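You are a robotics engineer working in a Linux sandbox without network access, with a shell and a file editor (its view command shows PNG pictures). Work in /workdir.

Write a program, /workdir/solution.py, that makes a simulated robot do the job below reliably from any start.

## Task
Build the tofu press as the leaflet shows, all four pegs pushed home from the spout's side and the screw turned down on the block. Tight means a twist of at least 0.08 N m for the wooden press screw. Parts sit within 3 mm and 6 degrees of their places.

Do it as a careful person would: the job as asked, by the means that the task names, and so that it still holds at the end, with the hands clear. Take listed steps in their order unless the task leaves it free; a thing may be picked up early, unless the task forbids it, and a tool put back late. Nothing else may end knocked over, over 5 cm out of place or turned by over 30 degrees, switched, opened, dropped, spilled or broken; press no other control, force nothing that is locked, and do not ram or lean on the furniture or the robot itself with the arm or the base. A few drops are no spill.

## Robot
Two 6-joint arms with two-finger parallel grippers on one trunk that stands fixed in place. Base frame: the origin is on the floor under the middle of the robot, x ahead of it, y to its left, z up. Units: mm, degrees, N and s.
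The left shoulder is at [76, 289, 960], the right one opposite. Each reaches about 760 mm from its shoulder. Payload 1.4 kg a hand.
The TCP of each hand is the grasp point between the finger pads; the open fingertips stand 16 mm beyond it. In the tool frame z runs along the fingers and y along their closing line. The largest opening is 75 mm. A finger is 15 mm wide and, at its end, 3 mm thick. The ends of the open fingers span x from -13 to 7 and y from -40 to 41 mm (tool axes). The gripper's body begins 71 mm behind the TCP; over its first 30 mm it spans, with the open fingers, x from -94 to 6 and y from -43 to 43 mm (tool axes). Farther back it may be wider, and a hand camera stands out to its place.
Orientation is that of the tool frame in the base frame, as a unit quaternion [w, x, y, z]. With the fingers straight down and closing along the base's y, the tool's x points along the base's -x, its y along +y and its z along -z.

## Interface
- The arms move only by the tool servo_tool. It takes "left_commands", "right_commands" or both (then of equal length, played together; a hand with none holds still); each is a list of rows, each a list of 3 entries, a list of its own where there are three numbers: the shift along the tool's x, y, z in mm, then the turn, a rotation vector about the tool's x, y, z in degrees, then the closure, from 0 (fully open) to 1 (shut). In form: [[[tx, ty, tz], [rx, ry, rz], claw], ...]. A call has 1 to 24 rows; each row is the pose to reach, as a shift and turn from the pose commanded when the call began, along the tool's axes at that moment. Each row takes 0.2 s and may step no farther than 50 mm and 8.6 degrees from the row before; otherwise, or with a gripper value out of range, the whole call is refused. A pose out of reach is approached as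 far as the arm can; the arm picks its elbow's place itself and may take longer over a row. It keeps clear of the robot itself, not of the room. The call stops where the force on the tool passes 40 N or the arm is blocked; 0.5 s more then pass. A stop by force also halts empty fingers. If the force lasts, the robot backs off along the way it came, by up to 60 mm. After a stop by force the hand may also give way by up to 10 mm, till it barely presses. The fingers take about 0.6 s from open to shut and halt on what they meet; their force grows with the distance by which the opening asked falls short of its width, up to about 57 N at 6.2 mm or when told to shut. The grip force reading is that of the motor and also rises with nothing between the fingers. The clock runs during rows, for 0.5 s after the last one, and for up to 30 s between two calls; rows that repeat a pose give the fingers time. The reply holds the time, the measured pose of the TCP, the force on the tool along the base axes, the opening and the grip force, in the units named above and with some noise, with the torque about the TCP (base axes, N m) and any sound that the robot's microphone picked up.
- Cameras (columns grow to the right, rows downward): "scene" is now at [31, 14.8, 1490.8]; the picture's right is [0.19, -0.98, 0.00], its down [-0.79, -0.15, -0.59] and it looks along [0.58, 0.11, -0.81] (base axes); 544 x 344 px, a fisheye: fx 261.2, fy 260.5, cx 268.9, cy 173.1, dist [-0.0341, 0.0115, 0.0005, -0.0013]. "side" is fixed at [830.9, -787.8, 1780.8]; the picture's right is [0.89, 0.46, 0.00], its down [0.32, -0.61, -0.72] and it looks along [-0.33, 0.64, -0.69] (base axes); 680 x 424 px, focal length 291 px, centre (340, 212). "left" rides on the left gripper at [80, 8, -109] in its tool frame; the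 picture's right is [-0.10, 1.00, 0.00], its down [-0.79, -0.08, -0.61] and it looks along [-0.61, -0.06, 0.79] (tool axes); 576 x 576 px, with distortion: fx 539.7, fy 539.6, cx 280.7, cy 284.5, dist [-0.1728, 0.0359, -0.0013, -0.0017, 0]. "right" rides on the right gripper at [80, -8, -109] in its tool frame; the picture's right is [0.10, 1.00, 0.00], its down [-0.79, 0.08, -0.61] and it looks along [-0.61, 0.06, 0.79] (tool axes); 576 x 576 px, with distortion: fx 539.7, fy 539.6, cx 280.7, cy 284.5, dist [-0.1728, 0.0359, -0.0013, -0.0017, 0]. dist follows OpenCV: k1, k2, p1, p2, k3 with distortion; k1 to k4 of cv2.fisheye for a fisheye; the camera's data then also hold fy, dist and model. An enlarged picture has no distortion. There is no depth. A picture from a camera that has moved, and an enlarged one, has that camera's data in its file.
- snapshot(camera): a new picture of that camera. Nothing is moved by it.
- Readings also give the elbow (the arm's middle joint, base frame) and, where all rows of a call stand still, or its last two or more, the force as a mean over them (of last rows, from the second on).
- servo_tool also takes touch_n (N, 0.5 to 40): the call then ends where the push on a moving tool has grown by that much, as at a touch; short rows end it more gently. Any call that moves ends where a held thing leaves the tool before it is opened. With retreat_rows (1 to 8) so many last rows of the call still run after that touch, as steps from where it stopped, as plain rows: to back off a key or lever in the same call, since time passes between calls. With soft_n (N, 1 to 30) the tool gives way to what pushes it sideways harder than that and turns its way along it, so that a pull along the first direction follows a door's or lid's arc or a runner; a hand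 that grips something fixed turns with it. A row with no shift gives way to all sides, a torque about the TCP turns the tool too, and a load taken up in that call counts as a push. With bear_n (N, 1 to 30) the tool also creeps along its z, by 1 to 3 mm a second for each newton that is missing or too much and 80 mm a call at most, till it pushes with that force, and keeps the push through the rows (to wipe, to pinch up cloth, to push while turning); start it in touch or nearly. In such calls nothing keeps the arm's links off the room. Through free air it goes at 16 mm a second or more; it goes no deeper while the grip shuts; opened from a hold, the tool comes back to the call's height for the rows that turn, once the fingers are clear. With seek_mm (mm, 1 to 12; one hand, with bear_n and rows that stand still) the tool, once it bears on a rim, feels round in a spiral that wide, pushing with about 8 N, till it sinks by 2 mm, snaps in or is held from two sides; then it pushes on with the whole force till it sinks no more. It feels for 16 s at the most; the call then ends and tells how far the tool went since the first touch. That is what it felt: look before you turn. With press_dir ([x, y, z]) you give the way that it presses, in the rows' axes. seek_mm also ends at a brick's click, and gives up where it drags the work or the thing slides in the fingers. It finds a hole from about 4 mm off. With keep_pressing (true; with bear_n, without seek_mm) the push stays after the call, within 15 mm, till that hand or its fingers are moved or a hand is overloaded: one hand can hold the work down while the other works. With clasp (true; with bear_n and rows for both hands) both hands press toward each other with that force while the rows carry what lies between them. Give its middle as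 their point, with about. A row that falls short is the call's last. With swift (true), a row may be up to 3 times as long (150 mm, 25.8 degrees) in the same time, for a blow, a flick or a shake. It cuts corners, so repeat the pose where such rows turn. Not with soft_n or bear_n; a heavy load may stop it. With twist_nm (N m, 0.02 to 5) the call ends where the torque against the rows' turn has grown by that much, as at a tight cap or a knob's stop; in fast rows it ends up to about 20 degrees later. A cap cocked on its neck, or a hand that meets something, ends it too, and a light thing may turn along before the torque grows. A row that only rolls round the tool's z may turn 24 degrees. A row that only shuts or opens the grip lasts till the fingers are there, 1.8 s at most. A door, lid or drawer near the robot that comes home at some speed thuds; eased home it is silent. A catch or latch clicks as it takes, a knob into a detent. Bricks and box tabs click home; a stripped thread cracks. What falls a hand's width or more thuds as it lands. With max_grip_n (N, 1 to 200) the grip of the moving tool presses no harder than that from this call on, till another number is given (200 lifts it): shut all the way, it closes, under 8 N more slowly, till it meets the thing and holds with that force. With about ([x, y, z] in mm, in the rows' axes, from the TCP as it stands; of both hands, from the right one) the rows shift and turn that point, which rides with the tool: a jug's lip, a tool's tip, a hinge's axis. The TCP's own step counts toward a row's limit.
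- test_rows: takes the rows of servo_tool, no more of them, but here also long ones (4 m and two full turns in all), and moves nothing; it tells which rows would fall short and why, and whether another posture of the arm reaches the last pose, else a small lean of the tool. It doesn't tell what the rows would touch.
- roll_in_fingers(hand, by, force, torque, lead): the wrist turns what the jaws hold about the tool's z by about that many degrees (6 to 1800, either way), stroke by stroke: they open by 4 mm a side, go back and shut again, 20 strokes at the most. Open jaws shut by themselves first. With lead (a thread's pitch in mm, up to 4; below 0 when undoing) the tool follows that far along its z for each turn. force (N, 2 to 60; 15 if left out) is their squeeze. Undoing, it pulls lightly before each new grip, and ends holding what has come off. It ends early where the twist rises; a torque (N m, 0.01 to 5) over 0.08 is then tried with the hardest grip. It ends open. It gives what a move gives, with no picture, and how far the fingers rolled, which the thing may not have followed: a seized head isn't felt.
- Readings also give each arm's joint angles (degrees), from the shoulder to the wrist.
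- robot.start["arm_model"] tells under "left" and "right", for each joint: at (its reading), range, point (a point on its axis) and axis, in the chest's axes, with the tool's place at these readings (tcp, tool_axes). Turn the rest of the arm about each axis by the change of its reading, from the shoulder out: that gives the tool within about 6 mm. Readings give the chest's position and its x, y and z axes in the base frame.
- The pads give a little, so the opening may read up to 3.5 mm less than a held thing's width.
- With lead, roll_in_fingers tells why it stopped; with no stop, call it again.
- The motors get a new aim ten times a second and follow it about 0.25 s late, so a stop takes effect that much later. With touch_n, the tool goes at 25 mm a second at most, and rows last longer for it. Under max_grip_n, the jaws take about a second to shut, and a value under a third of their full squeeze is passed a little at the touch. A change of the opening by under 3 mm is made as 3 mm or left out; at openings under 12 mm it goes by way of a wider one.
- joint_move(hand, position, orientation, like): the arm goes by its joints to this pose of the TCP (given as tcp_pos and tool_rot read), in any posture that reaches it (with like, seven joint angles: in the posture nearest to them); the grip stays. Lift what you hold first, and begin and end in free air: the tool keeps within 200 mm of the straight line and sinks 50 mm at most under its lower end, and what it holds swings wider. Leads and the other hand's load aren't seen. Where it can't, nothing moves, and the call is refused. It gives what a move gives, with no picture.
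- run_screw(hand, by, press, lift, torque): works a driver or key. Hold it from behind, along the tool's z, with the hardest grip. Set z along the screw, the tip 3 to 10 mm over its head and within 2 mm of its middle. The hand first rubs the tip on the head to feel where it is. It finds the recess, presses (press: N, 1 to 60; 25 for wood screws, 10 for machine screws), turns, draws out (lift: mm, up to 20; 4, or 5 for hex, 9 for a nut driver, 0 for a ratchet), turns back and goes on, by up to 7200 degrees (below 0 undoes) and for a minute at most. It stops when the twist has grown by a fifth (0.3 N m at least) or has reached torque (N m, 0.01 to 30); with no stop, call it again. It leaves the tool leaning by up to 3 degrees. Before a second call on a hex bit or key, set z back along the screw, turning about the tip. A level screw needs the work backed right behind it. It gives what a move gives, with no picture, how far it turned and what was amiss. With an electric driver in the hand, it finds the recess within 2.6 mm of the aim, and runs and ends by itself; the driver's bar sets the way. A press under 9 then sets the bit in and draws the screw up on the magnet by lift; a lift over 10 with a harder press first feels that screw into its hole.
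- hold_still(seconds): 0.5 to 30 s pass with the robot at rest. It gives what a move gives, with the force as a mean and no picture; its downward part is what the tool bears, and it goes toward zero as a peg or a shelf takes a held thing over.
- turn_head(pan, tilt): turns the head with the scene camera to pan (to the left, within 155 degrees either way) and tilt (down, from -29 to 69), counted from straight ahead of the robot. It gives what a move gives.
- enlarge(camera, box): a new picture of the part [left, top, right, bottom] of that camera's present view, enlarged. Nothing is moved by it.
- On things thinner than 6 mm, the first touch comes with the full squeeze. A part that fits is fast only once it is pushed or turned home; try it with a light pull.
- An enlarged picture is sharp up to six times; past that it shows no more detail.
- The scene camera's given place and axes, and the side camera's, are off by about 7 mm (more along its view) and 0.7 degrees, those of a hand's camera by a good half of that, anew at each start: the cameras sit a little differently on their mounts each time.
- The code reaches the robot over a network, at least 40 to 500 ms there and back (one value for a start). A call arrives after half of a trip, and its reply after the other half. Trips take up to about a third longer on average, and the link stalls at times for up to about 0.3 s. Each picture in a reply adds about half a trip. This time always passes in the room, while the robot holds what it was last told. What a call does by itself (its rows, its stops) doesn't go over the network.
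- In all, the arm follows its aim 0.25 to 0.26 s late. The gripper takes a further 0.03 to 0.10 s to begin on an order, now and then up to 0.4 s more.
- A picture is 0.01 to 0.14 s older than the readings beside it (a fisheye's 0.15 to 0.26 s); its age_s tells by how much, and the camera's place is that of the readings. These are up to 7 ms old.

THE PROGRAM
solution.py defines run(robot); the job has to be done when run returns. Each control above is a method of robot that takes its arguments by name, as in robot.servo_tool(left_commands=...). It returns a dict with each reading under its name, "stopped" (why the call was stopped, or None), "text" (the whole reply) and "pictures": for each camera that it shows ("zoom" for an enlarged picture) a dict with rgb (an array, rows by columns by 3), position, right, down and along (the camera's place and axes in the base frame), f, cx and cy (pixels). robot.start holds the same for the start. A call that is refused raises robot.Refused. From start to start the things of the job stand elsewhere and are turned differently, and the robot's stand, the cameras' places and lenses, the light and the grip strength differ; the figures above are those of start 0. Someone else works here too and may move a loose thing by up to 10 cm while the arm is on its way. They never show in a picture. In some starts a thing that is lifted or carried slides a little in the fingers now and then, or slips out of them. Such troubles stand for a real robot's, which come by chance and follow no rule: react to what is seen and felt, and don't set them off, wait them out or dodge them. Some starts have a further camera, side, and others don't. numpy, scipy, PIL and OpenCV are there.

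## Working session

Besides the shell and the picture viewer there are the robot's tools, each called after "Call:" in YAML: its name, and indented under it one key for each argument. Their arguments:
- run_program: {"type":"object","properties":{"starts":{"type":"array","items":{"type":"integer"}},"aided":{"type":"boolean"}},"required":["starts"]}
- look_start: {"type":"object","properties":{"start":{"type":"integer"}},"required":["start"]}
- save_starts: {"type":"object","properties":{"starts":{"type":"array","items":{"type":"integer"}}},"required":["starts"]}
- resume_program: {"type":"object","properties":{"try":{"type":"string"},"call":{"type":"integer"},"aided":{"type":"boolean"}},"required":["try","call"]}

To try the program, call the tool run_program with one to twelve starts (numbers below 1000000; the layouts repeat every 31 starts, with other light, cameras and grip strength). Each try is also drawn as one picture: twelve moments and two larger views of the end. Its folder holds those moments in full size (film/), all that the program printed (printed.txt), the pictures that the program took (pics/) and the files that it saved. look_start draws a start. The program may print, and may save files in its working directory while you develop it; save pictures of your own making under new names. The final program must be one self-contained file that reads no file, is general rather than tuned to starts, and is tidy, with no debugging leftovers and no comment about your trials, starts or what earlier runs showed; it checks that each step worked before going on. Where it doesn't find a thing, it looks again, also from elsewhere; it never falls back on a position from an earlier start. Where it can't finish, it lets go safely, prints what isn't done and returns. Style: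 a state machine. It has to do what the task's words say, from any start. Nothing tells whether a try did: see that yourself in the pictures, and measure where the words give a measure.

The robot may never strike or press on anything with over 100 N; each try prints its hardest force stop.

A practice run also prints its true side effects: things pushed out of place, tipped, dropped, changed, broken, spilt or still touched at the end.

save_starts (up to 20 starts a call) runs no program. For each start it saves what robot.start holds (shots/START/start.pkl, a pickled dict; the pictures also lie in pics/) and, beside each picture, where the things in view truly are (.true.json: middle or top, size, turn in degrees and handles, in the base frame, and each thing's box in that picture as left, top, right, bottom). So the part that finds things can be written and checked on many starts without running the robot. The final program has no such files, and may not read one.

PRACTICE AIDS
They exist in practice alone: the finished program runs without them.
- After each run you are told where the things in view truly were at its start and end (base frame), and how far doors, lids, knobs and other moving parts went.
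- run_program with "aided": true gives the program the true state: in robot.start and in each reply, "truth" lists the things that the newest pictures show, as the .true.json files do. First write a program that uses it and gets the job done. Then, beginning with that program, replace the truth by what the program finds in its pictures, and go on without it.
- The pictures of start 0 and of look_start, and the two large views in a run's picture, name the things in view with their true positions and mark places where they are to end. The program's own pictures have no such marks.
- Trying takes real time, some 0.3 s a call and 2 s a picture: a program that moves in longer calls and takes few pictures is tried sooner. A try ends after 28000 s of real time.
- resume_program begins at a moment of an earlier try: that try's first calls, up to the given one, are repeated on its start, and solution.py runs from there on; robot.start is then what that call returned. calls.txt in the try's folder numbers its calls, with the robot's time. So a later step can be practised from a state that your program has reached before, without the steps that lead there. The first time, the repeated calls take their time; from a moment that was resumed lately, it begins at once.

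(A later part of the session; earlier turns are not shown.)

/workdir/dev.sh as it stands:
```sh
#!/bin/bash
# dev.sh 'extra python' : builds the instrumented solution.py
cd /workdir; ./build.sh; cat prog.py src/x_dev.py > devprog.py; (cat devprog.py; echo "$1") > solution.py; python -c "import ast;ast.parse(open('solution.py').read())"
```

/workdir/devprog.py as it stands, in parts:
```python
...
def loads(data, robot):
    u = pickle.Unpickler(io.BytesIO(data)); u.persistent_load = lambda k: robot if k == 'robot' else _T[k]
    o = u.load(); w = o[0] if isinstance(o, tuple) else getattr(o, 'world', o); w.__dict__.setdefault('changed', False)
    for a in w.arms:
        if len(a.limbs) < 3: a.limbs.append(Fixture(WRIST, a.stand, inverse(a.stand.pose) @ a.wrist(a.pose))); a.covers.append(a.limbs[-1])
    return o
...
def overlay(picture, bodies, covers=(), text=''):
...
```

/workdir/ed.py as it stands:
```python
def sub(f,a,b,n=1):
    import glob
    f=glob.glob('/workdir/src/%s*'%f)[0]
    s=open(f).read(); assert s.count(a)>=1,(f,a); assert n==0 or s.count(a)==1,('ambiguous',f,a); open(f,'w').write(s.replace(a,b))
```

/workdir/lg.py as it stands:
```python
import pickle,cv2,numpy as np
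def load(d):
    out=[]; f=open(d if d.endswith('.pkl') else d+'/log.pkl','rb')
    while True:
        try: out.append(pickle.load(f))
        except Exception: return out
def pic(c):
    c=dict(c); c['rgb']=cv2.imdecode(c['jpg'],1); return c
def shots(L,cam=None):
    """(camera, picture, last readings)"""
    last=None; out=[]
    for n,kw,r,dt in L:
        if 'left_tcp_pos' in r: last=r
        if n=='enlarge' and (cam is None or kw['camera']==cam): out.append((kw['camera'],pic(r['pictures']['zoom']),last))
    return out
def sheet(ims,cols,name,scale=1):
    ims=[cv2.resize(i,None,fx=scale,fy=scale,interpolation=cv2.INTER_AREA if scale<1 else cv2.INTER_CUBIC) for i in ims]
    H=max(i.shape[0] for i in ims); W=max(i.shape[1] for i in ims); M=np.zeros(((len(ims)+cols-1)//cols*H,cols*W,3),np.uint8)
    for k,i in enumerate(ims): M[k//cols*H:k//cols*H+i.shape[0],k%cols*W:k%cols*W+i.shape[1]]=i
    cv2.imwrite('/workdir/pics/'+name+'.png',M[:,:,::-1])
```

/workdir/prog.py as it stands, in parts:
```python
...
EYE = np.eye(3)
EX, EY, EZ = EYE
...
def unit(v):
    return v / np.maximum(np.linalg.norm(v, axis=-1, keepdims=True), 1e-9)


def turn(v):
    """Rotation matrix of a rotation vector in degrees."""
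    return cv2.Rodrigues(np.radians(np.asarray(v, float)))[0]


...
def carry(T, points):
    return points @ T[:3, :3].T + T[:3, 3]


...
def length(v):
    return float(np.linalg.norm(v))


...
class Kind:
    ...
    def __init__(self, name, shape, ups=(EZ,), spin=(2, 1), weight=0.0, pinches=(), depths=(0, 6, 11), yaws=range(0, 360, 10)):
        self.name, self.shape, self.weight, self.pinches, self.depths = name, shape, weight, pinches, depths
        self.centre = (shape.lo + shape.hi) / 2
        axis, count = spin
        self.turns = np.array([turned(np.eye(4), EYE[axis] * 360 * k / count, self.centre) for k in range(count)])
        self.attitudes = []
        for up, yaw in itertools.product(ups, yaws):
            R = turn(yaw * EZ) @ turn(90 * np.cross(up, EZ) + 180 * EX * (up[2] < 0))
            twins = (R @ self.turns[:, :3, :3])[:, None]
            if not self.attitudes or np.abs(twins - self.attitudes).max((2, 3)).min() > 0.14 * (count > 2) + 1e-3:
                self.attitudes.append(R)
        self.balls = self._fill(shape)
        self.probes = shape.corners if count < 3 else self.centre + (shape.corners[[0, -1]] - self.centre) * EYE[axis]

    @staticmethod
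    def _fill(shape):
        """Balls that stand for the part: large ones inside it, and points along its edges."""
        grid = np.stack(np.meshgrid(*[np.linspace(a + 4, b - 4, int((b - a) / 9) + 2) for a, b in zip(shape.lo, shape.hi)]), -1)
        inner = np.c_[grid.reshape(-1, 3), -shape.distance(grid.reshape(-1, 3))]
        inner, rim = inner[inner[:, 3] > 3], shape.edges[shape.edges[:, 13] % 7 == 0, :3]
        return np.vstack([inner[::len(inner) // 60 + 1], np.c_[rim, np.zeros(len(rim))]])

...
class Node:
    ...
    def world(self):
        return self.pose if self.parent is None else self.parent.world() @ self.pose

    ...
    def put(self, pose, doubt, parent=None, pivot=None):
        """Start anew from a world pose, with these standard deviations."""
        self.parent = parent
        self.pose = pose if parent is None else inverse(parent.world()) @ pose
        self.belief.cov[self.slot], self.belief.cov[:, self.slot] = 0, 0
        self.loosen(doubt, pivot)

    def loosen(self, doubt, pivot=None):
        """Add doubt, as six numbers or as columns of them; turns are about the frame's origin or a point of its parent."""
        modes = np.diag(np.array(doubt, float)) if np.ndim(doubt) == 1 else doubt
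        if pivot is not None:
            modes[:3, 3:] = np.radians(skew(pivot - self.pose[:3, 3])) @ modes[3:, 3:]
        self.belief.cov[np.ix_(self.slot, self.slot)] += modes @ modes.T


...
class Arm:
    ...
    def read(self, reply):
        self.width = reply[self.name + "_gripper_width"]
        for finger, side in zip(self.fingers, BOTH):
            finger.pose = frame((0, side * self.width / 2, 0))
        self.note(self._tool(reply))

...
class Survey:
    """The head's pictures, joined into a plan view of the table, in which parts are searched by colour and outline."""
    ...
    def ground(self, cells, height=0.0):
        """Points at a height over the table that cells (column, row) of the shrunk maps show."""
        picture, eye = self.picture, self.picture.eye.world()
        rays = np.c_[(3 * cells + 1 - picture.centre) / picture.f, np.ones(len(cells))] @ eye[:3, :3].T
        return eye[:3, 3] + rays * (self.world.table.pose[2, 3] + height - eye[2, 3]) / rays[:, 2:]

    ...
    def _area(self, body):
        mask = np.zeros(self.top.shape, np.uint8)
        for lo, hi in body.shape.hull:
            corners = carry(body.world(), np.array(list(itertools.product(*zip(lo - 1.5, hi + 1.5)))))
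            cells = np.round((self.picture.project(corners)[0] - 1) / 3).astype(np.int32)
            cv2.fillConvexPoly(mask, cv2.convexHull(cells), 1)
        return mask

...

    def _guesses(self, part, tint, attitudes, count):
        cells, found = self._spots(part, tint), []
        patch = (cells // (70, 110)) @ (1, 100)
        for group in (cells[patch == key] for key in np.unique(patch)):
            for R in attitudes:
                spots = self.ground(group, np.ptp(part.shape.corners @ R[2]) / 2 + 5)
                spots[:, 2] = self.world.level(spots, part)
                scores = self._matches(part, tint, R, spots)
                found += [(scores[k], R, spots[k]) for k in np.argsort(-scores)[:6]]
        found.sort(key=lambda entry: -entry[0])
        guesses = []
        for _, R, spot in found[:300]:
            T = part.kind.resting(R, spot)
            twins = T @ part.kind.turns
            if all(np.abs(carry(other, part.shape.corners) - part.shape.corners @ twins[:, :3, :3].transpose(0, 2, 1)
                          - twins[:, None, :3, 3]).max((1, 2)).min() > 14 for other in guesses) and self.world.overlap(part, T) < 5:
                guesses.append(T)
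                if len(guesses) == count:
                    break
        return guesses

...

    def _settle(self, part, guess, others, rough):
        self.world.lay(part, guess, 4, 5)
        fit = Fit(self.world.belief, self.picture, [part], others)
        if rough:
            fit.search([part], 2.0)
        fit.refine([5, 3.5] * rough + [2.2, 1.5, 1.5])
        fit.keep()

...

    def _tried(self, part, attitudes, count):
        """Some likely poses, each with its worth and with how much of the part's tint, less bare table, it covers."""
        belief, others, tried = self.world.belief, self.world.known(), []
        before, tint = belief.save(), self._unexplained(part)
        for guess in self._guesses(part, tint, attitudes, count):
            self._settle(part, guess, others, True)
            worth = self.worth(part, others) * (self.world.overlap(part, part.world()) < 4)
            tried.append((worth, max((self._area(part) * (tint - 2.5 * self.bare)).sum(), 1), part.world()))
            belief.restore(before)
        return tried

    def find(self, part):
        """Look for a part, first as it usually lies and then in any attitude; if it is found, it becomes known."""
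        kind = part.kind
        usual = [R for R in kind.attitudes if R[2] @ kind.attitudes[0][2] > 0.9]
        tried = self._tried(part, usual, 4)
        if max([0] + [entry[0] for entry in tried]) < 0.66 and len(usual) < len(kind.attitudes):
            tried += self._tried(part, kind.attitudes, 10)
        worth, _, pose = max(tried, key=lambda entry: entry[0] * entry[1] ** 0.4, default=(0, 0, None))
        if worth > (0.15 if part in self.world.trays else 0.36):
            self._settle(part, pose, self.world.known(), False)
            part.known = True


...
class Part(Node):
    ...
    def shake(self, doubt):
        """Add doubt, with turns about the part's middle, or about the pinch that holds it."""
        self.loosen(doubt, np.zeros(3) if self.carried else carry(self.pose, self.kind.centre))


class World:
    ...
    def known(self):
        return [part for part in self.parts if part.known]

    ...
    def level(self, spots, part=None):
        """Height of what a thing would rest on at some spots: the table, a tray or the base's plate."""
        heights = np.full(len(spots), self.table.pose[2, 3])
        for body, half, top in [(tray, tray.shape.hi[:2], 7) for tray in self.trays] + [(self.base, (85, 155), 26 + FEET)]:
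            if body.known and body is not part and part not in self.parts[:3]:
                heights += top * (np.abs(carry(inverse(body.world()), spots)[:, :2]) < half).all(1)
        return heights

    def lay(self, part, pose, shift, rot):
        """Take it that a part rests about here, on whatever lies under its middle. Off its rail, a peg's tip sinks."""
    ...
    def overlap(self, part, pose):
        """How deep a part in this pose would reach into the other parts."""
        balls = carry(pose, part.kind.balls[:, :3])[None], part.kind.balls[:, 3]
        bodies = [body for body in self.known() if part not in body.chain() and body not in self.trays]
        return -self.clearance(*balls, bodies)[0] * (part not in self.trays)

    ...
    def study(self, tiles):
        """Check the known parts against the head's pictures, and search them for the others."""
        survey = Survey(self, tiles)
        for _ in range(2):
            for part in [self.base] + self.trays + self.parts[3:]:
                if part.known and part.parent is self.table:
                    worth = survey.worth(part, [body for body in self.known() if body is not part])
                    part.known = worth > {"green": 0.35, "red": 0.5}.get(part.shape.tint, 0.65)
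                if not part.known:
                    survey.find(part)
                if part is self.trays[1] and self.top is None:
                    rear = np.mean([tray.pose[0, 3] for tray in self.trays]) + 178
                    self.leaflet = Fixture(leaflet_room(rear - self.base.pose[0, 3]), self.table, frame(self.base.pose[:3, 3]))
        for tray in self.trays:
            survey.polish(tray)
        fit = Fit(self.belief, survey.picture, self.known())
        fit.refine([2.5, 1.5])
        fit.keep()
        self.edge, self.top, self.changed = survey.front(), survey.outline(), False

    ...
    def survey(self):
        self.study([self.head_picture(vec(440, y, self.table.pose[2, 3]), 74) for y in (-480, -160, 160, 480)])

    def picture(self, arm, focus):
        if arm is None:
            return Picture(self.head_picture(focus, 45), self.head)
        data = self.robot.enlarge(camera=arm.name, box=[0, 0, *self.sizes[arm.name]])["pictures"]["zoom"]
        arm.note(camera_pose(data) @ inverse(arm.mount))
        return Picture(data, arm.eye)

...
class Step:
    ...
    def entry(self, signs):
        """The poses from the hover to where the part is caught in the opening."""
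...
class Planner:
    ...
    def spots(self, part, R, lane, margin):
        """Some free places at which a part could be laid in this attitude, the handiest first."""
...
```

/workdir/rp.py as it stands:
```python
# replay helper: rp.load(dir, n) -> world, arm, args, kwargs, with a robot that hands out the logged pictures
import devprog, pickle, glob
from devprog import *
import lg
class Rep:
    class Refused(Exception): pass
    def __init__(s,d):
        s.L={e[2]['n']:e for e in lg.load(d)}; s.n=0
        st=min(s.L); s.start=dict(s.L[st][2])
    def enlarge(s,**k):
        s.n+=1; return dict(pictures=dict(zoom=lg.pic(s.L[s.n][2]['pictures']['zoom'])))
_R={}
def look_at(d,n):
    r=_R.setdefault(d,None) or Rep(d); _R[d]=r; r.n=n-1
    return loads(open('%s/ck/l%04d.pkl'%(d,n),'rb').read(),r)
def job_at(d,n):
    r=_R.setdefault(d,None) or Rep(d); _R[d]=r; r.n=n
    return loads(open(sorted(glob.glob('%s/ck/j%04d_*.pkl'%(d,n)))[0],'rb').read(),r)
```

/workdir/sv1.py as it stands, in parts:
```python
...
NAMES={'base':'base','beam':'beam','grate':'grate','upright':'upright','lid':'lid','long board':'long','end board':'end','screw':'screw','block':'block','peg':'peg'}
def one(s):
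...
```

```bash
cd /workdir; cat > e_h.py <<'E'
from ed import sub
sub('20','''        self.attitudes = []
        for up, yaw in itertools.product(ups, yaws):
            R = turn(yaw * EZ) @ turn(90 * np.cross(up, EZ) + 180 * EX * (up[2] < 0))
            twins = (R @ self.turns[:, :3, :3])[:, None]
            if not self.attitudes or np.abs(twins - self.attitudes).max((2, 3)).min() > 0.14 * (count > 2) + 1e-3:
                self.attitudes.append(R)
        self.balls = self._fill(shape)
        self.probes = shape.corners if count < 3 else self.centre + (shape.corners[[0, -1]] - self.centre) * EYE[axis]
''','''        self.attitudes, self.balls = self._attitudes(ups, yaws), self._fill(shape)
        self.probes = shape.corners if count < 3 else self.centre + (shape.corners[[0, -1]] - self.centre) * EYE[axis]

    def _attitudes(self, ups, yaws):
        """The rotations that bring one of these axes up, less those that look like an earlier one."""
        found = []
        for up, yaw in itertools.product(ups, yaws):
            R = turn(yaw * EZ) @ turn(np.degrees(np.arccos(up[2])) * unit(np.cross(up, EZ) + 1e-8 * EX))
            twins = (R @ self.turns[:, :3, :3])[:, None]
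            if not found or np.abs(twins - found).max((2, 3)).min() > 0.14 * (len(self.turns) > 2) + 1e-3:
                found.append(R)
        return found

    @functools.cached_property
    def leanings(self):
        """Attitudes in which a fallen part may be propped up: rolled about its length, or with an end raised."""
        thin, wide, long = EYE[np.argsort(self.shape.hi - self.shape.lo)]
        ups = [turn(roll * long) @ thin for roll in range(0, 360, 15)]
        ups += [turn(roll * long) @ turn(pitch * wide) @ thin for roll in (0, 180) for pitch in (-28, -14, 14, 28)]
        return self._attitudes(unit(np.array(ups)), range(0, 360, 10))
''')
sub('50','''    def _guesses(self, part, tint, attitudes, count):''','''    def _guesses(self, part, tint, attitudes, count, propped):''')
sub('50','''                spots = self.ground(group, np.ptp(part.shape.corners @ R[2]) / 2 + 5)
                spots[:, 2] = self.world.level(spots, part)
''','''                spots = self.ground(group, np.ptp(part.shape.corners @ R[2]) / 2 + 5 + 6 * propped)
                spots[:, 2] = self.world.level(spots, part) + 6 * propped
''')
sub('50','''            twins = T @ part.kind.turns
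            if all(np.abs(carry(other, part.shape.corners) - part.shape.corners @ twins[:, :3, :3].transpose(0, 2, 1)
                          - twins[:, None, :3, 3]).max((1, 2)).min() > 14 for other in guesses) and self.world.overlap(part, T) < 5:
''','''            twins = np.array([carry(T @ twin, part.shape.corners) for twin in part.kind.turns])
            if (all(np.abs(carry(other, part.shape.corners) - twins).max((1, 2)).min() > 14 for other in guesses)
                    and self.world.overlap(part, T) < 5 + 20 * propped):
''')
sub('50','''    def _settle(self, part, guess, others, rough):
        self.world.lay(part, guess, 4, 5)
''','''    def _settle(self, part, guess, others, rough, propped=False):
        """Fit a part to the picture from a guess; one that is propped up may be anywhere along the line of sight."""
        if propped:
            part.put(guess, np.zeros(6), self.world.table)
            part.shake([3, 3, 3, 7, 7, 7])
            part.loosen(14 * np.append(unit(self.picture.eye.world()[:3, 3] - part.middle), 0 * EZ)[:, None])
        else:
            self.world.lay(part, guess, 4, 5)
''')
sub('50','''    def _tried(self, part, attitudes, count):''','''    def _tried(self, part, attitudes, count, propped=False):''')
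sub('50','''        for guess in self._guesses(part, tint, attitudes, count):
            self._settle(part, guess, others, True)
            worth = self.worth(part, others) * (self.world.overlap(part, part.world()) < 4)
            tried.append((worth, max((self._area(part) * (tint - 2.5 * self.bare)).sum(), 1), part.world()))
''','''        for guess in self._guesses(part, tint, attitudes, count, propped):
            self._settle(part, guess, others, True, propped)
            worth = (self.worth(part, others) - 0.07 * propped) * (self.world.overlap(part, part.world()) < 4 + 4 * propped)
            tried.append((worth, max((self._area(part) * (tint - 2.5 * self.bare)).sum(), 1), part.world(), propped))
''')
sub('50','''    def find(self, part):
        """Look for a part, first as it usually lies and then in any attitude; if it is found, it becomes known."""
''','''    def find(self, part, fallen):
        """Look for a part as it usually lies, in any steady attitude, and propped up if it may have fallen."""
''')
sub('50','''        worth, _, pose = max(tried, key=lambda entry: entry[0] * entry[1] ** 0.4, default=(0, 0, None))
        if worth > (0.15 if part in self.world.trays else 0.36):
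            self._settle(part, pose, self.world.known(), False)
''','''        if fallen and max([0] + [entry[0] for entry in tried]) < 0.72:
            tried += self._tried(part, kind.leanings, 14, True)
        worth, _, pose, propped = max(tried, key=lambda entry: entry[0] * entry[1] ** 0.4, default=(0, 0, None, False))
        if worth > (0.15 if part in self.world.trays else 0.36):
            self._settle(part, pose, self.world.known(), False, propped)
''')
sub('55','''                    survey.find(part)
''','''                    survey.find(part, last and self.top is not None and part not in self.parts[:3])
''')
sub('55','''        for _ in range(2):
            for part in [self.base]''','''        for last in (False, True):
            for part in [self.base]''')
E
python e_h.py; ./dev.sh ''; ls runs/017_start34/ck/s*; cat > g8.py <<'E'
# a logged survey again, against the truth
from rp import *
import lg,sys,time
from sv1 import NAMES
old=Survey._tried
def tried(s,part,a,c,p=False):
    t=time.time(); r=old(s,part,a,c,p)
    print('  ',part.name,len(a),'%.0fs'%(time.time()-t),' '.join('%.2f/%d'%(w,ar) for w,ar,T,_ in sorted(r,key=lambda e:-e[0])[:6])); return r
Survey._tried=tried
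d='runs/'+sys.argv[1]; r=Rep(d); ims=[]
for n in map(int,sys.argv[2:]):
    w=loads(open(d+'/ck/s%04d.pkl'%n,'rb').read(),r)
    tiles=[lg.pic(r.L[k][2]['pictures']['zoom']) for k in range(n-3,n+1)]
    t=time.time(); w.study(tiles); print(n,'%.0fs'%(time.time()-t)); sv=Survey(w,tiles)
    truth={t['name']+str(i):t for k in range(n-3,n+1) for i,t in enumerate(r.L[k][2].get('truth',[]))}.values()
    b=[x for x in truth if 'base' in x['name']][0]; off=np.array(b['centre'])-w.base.middle
    for p in w.parts[3:]:
        if not p.known: print('MISSING',p.name); continue
        c=min([x for x in truth if NAMES[p.name] in x['name']],key=lambda x:length(x['centre']-off-p.middle)); e=c['centre']-off-p.middle
        if length(e)>7 or np.abs(p.world()[2,:3]).max()<.99: print(p.name,'%.2f'%sv.worth(p,[q for q in w.known() if q is not p]),e,'up',p.world()[2,:3]*100,'tilt',c['tilt'])
    ims.append(overlay(sv.picture,w.known())[:,150:1400])
lg.sheet(ims,1,'m')
E
OMP_NUM_THREADS=1 python g8.py 017_start34 105
```

```text
runs/017_start34/ck/s0008.pkl
runs/017_start34/ck/s0105.pkl
runs/017_start34/ck/s0139.pkl
runs/017_start34/ck/s0145.pkl
runs/017_start34/ck/s0151.pkl
runs/017_start34/ck/s0157.pkl
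   grate 18 1s 0.84/1107 0.84/1107 0.84/1107 0.83/1107
   long board 18 1s 0.40/1001 0.38/1119 0.37/1113 0.33/1007
   long board 72 2s 0.45/1126 0.43/1013 0.43/1129 0.40/1001 0.40/1001 0.38/1119
   end board 18 1s 0.59/904 0.59/907 0.58/902 0.57/901
   end board 72 3s 0.59/907 0.59/904 0.59/907 0.58/902 0.58/901 0.57/901
   end board 18 1s 0.41/507 0.34/639 0.34/640 0.29/494
   end board 72 2s 0.41/507 0.37/583 0.35/634 0.34/639 0.34/597 0.34/640
   block 2 0s 0.52/1 0.49/1
   long board 18 1s 0.41/965 0.39/1080 0.38/1080 0.34/996
   long board 72 2s 0.46/1091 0.44/977 0.43/1094 0.41/965 0.39/622 0.39/1080
   long board 576 13s 0.43/777 0.39/703 0.38/918 0.37/755 0.35/672 0.32/940
   end board 18 1s 0.59/942 0.59/939 0.58/939 0.58/937
   end board 72 2s 0.59/942 0.59/939 0.58/939 0.58/937 0.40/741 0.36/935
   end board 576 12s 0.54/937 0.52/937 0.49/937 0.48/937 0.33/759 0.32/938
   end board 18 1s 0.41/507 0.35/639 0.34/640 0.28/491
   end board 72 2s 0.41/507 0.37/584 0.35/634 0.35/639 0.34/593 0.34/640
   end board 576 9s 0.42/562 0.38/357 0.34/311 0.34/337 0.33/295 0.31/557
105 56s
long board 0.43 [12.1 14.  -2.5] up [  -0.   -0. -100.] tilt 60
end board 0.48 [-2.4 -1.6  0.8] up [-1.9 21.7 97.6] tilt 10
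```

View /workdir/pics/m.png

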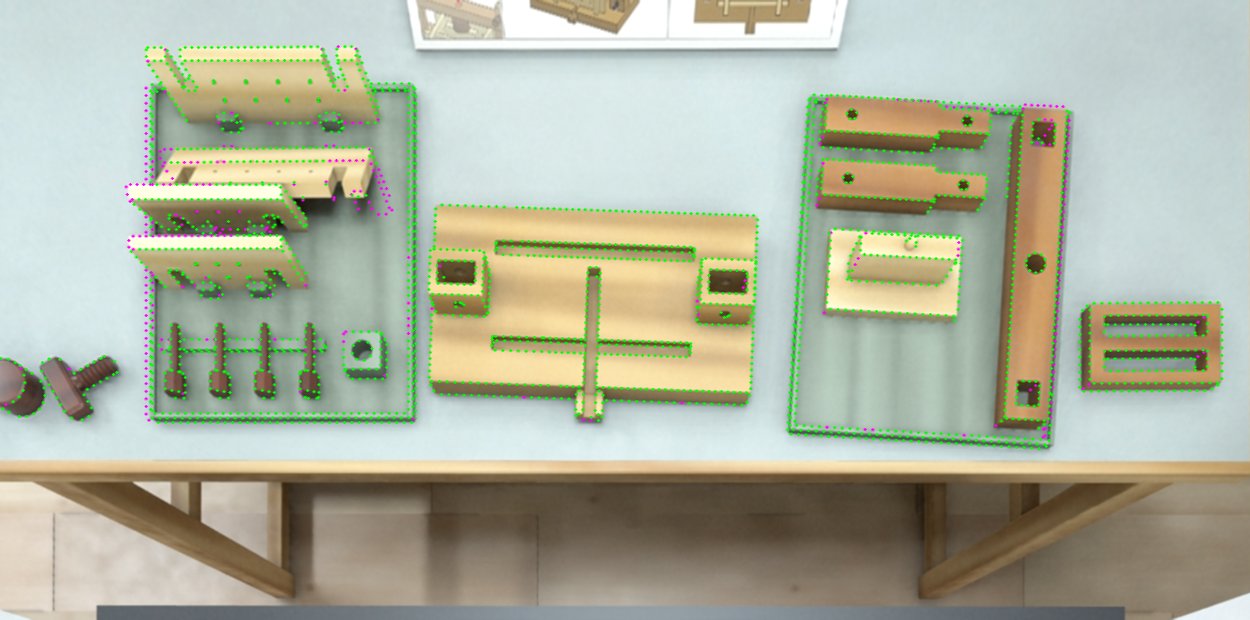

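```bash
cd /workdir; ls; wc -l src/*; cat build.sh dev.sh ft.sh
```

```text
a1.py
a2.py
a3.py
a4.py
a5.py
a6.py
a7.py
a8.py
b1.py
b2.py
body2.pkl
bp.py
build.sh
c1.py
dbg.py
dev.sh
devprog.py
e_a.py
e_b.py
e_c.py
e_d.py
e_e.py
e_f.py
e_g.py
e_h.py
ed.py
f1.py
f2.py
fake.py
fin.py
fing.pkl
ft.sh
fv.py
g1.py
g2.py
g3.py
g4.py
g5.py
g6.py
g7.py
g8.py
k1.py
k2.py
k3.py
kin0.py
lg.py
m1.py
mkw.py
mont.py
mounts.pkl
mv.py
o1.txt
o2.txt
ov.py
p1.py
ph.py
pics
pk2png.py
prog.py
q1.py
q1a.pkl
q1b.pkl
q2.pkl
q2.py
q3.py
q4.py
q5.py
rp.py
runs
s1.py
s2.py
s_bang.py
sh.py
shots
smoke.py
solution.py
src
src_bak1
src_bak2
src_bak3
src_bak4
st.py
start0
sv.pkl
sv0.py
sv1.py
sv2.pkl
sv2.py
t1.py
t2.py
t3.py
t4.py
t5.py
t6.py
tr.py
v.sh
v1.py
v2.py
v3.py
wi.py
wi2.py
worlds
xl.py
   239 src/10_geometry.py
   190 src/20_parts.py
   363 src/30_belief.py
   287 src/40_arm.py
   194 src/50_survey.py
   268 src/55_world.py
   387 src/60_plan.py
   337 src/70_skills.py
   190 src/80_machine.py
    22 src/e1.py
    48 src/e2.py
    68 src/e3.py
    36 src/e4.py
    38 src/e5.py
    39 src/e6.py
    21 src/e7.py
    25 src/x_base.py
   139 src/x_dev.py
    31 src/x_kin.py
    12 src/x_log.py
    21 src/x_y.py
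  2955 total
#!/bin/bash
cd /workdir; cat src/[0-9]*.py > prog.py
#!/bin/bash
# dev.sh 'extra python' : builds the instrumented solution.py
cd /workdir; ./build.sh; cat prog.py src/x_dev.py > devprog.py; (cat devprog.py; echo "$1") > solution.py; python -c "import ast;ast.parse(open('solution.py').read())"
#!/bin/bash
./build.sh; export OMP_NUM_THREADS=1; timeout -s INT 500 python -u fake.py 1 3 6 7 8 9 > o1.txt 2>&1 & timeout -s INT 500 python -u fake.py 10 11 13 15 16 4 >o2.txt 2>&1; wait
cat o1.txt o2.txt | awk '/cost +[0-5]\./ && !/(upright|peg|board).*ASIDE/ {next} /RAKE right upright|Not done: screw not tight/ {next} {print}' | cut -c1-150
```

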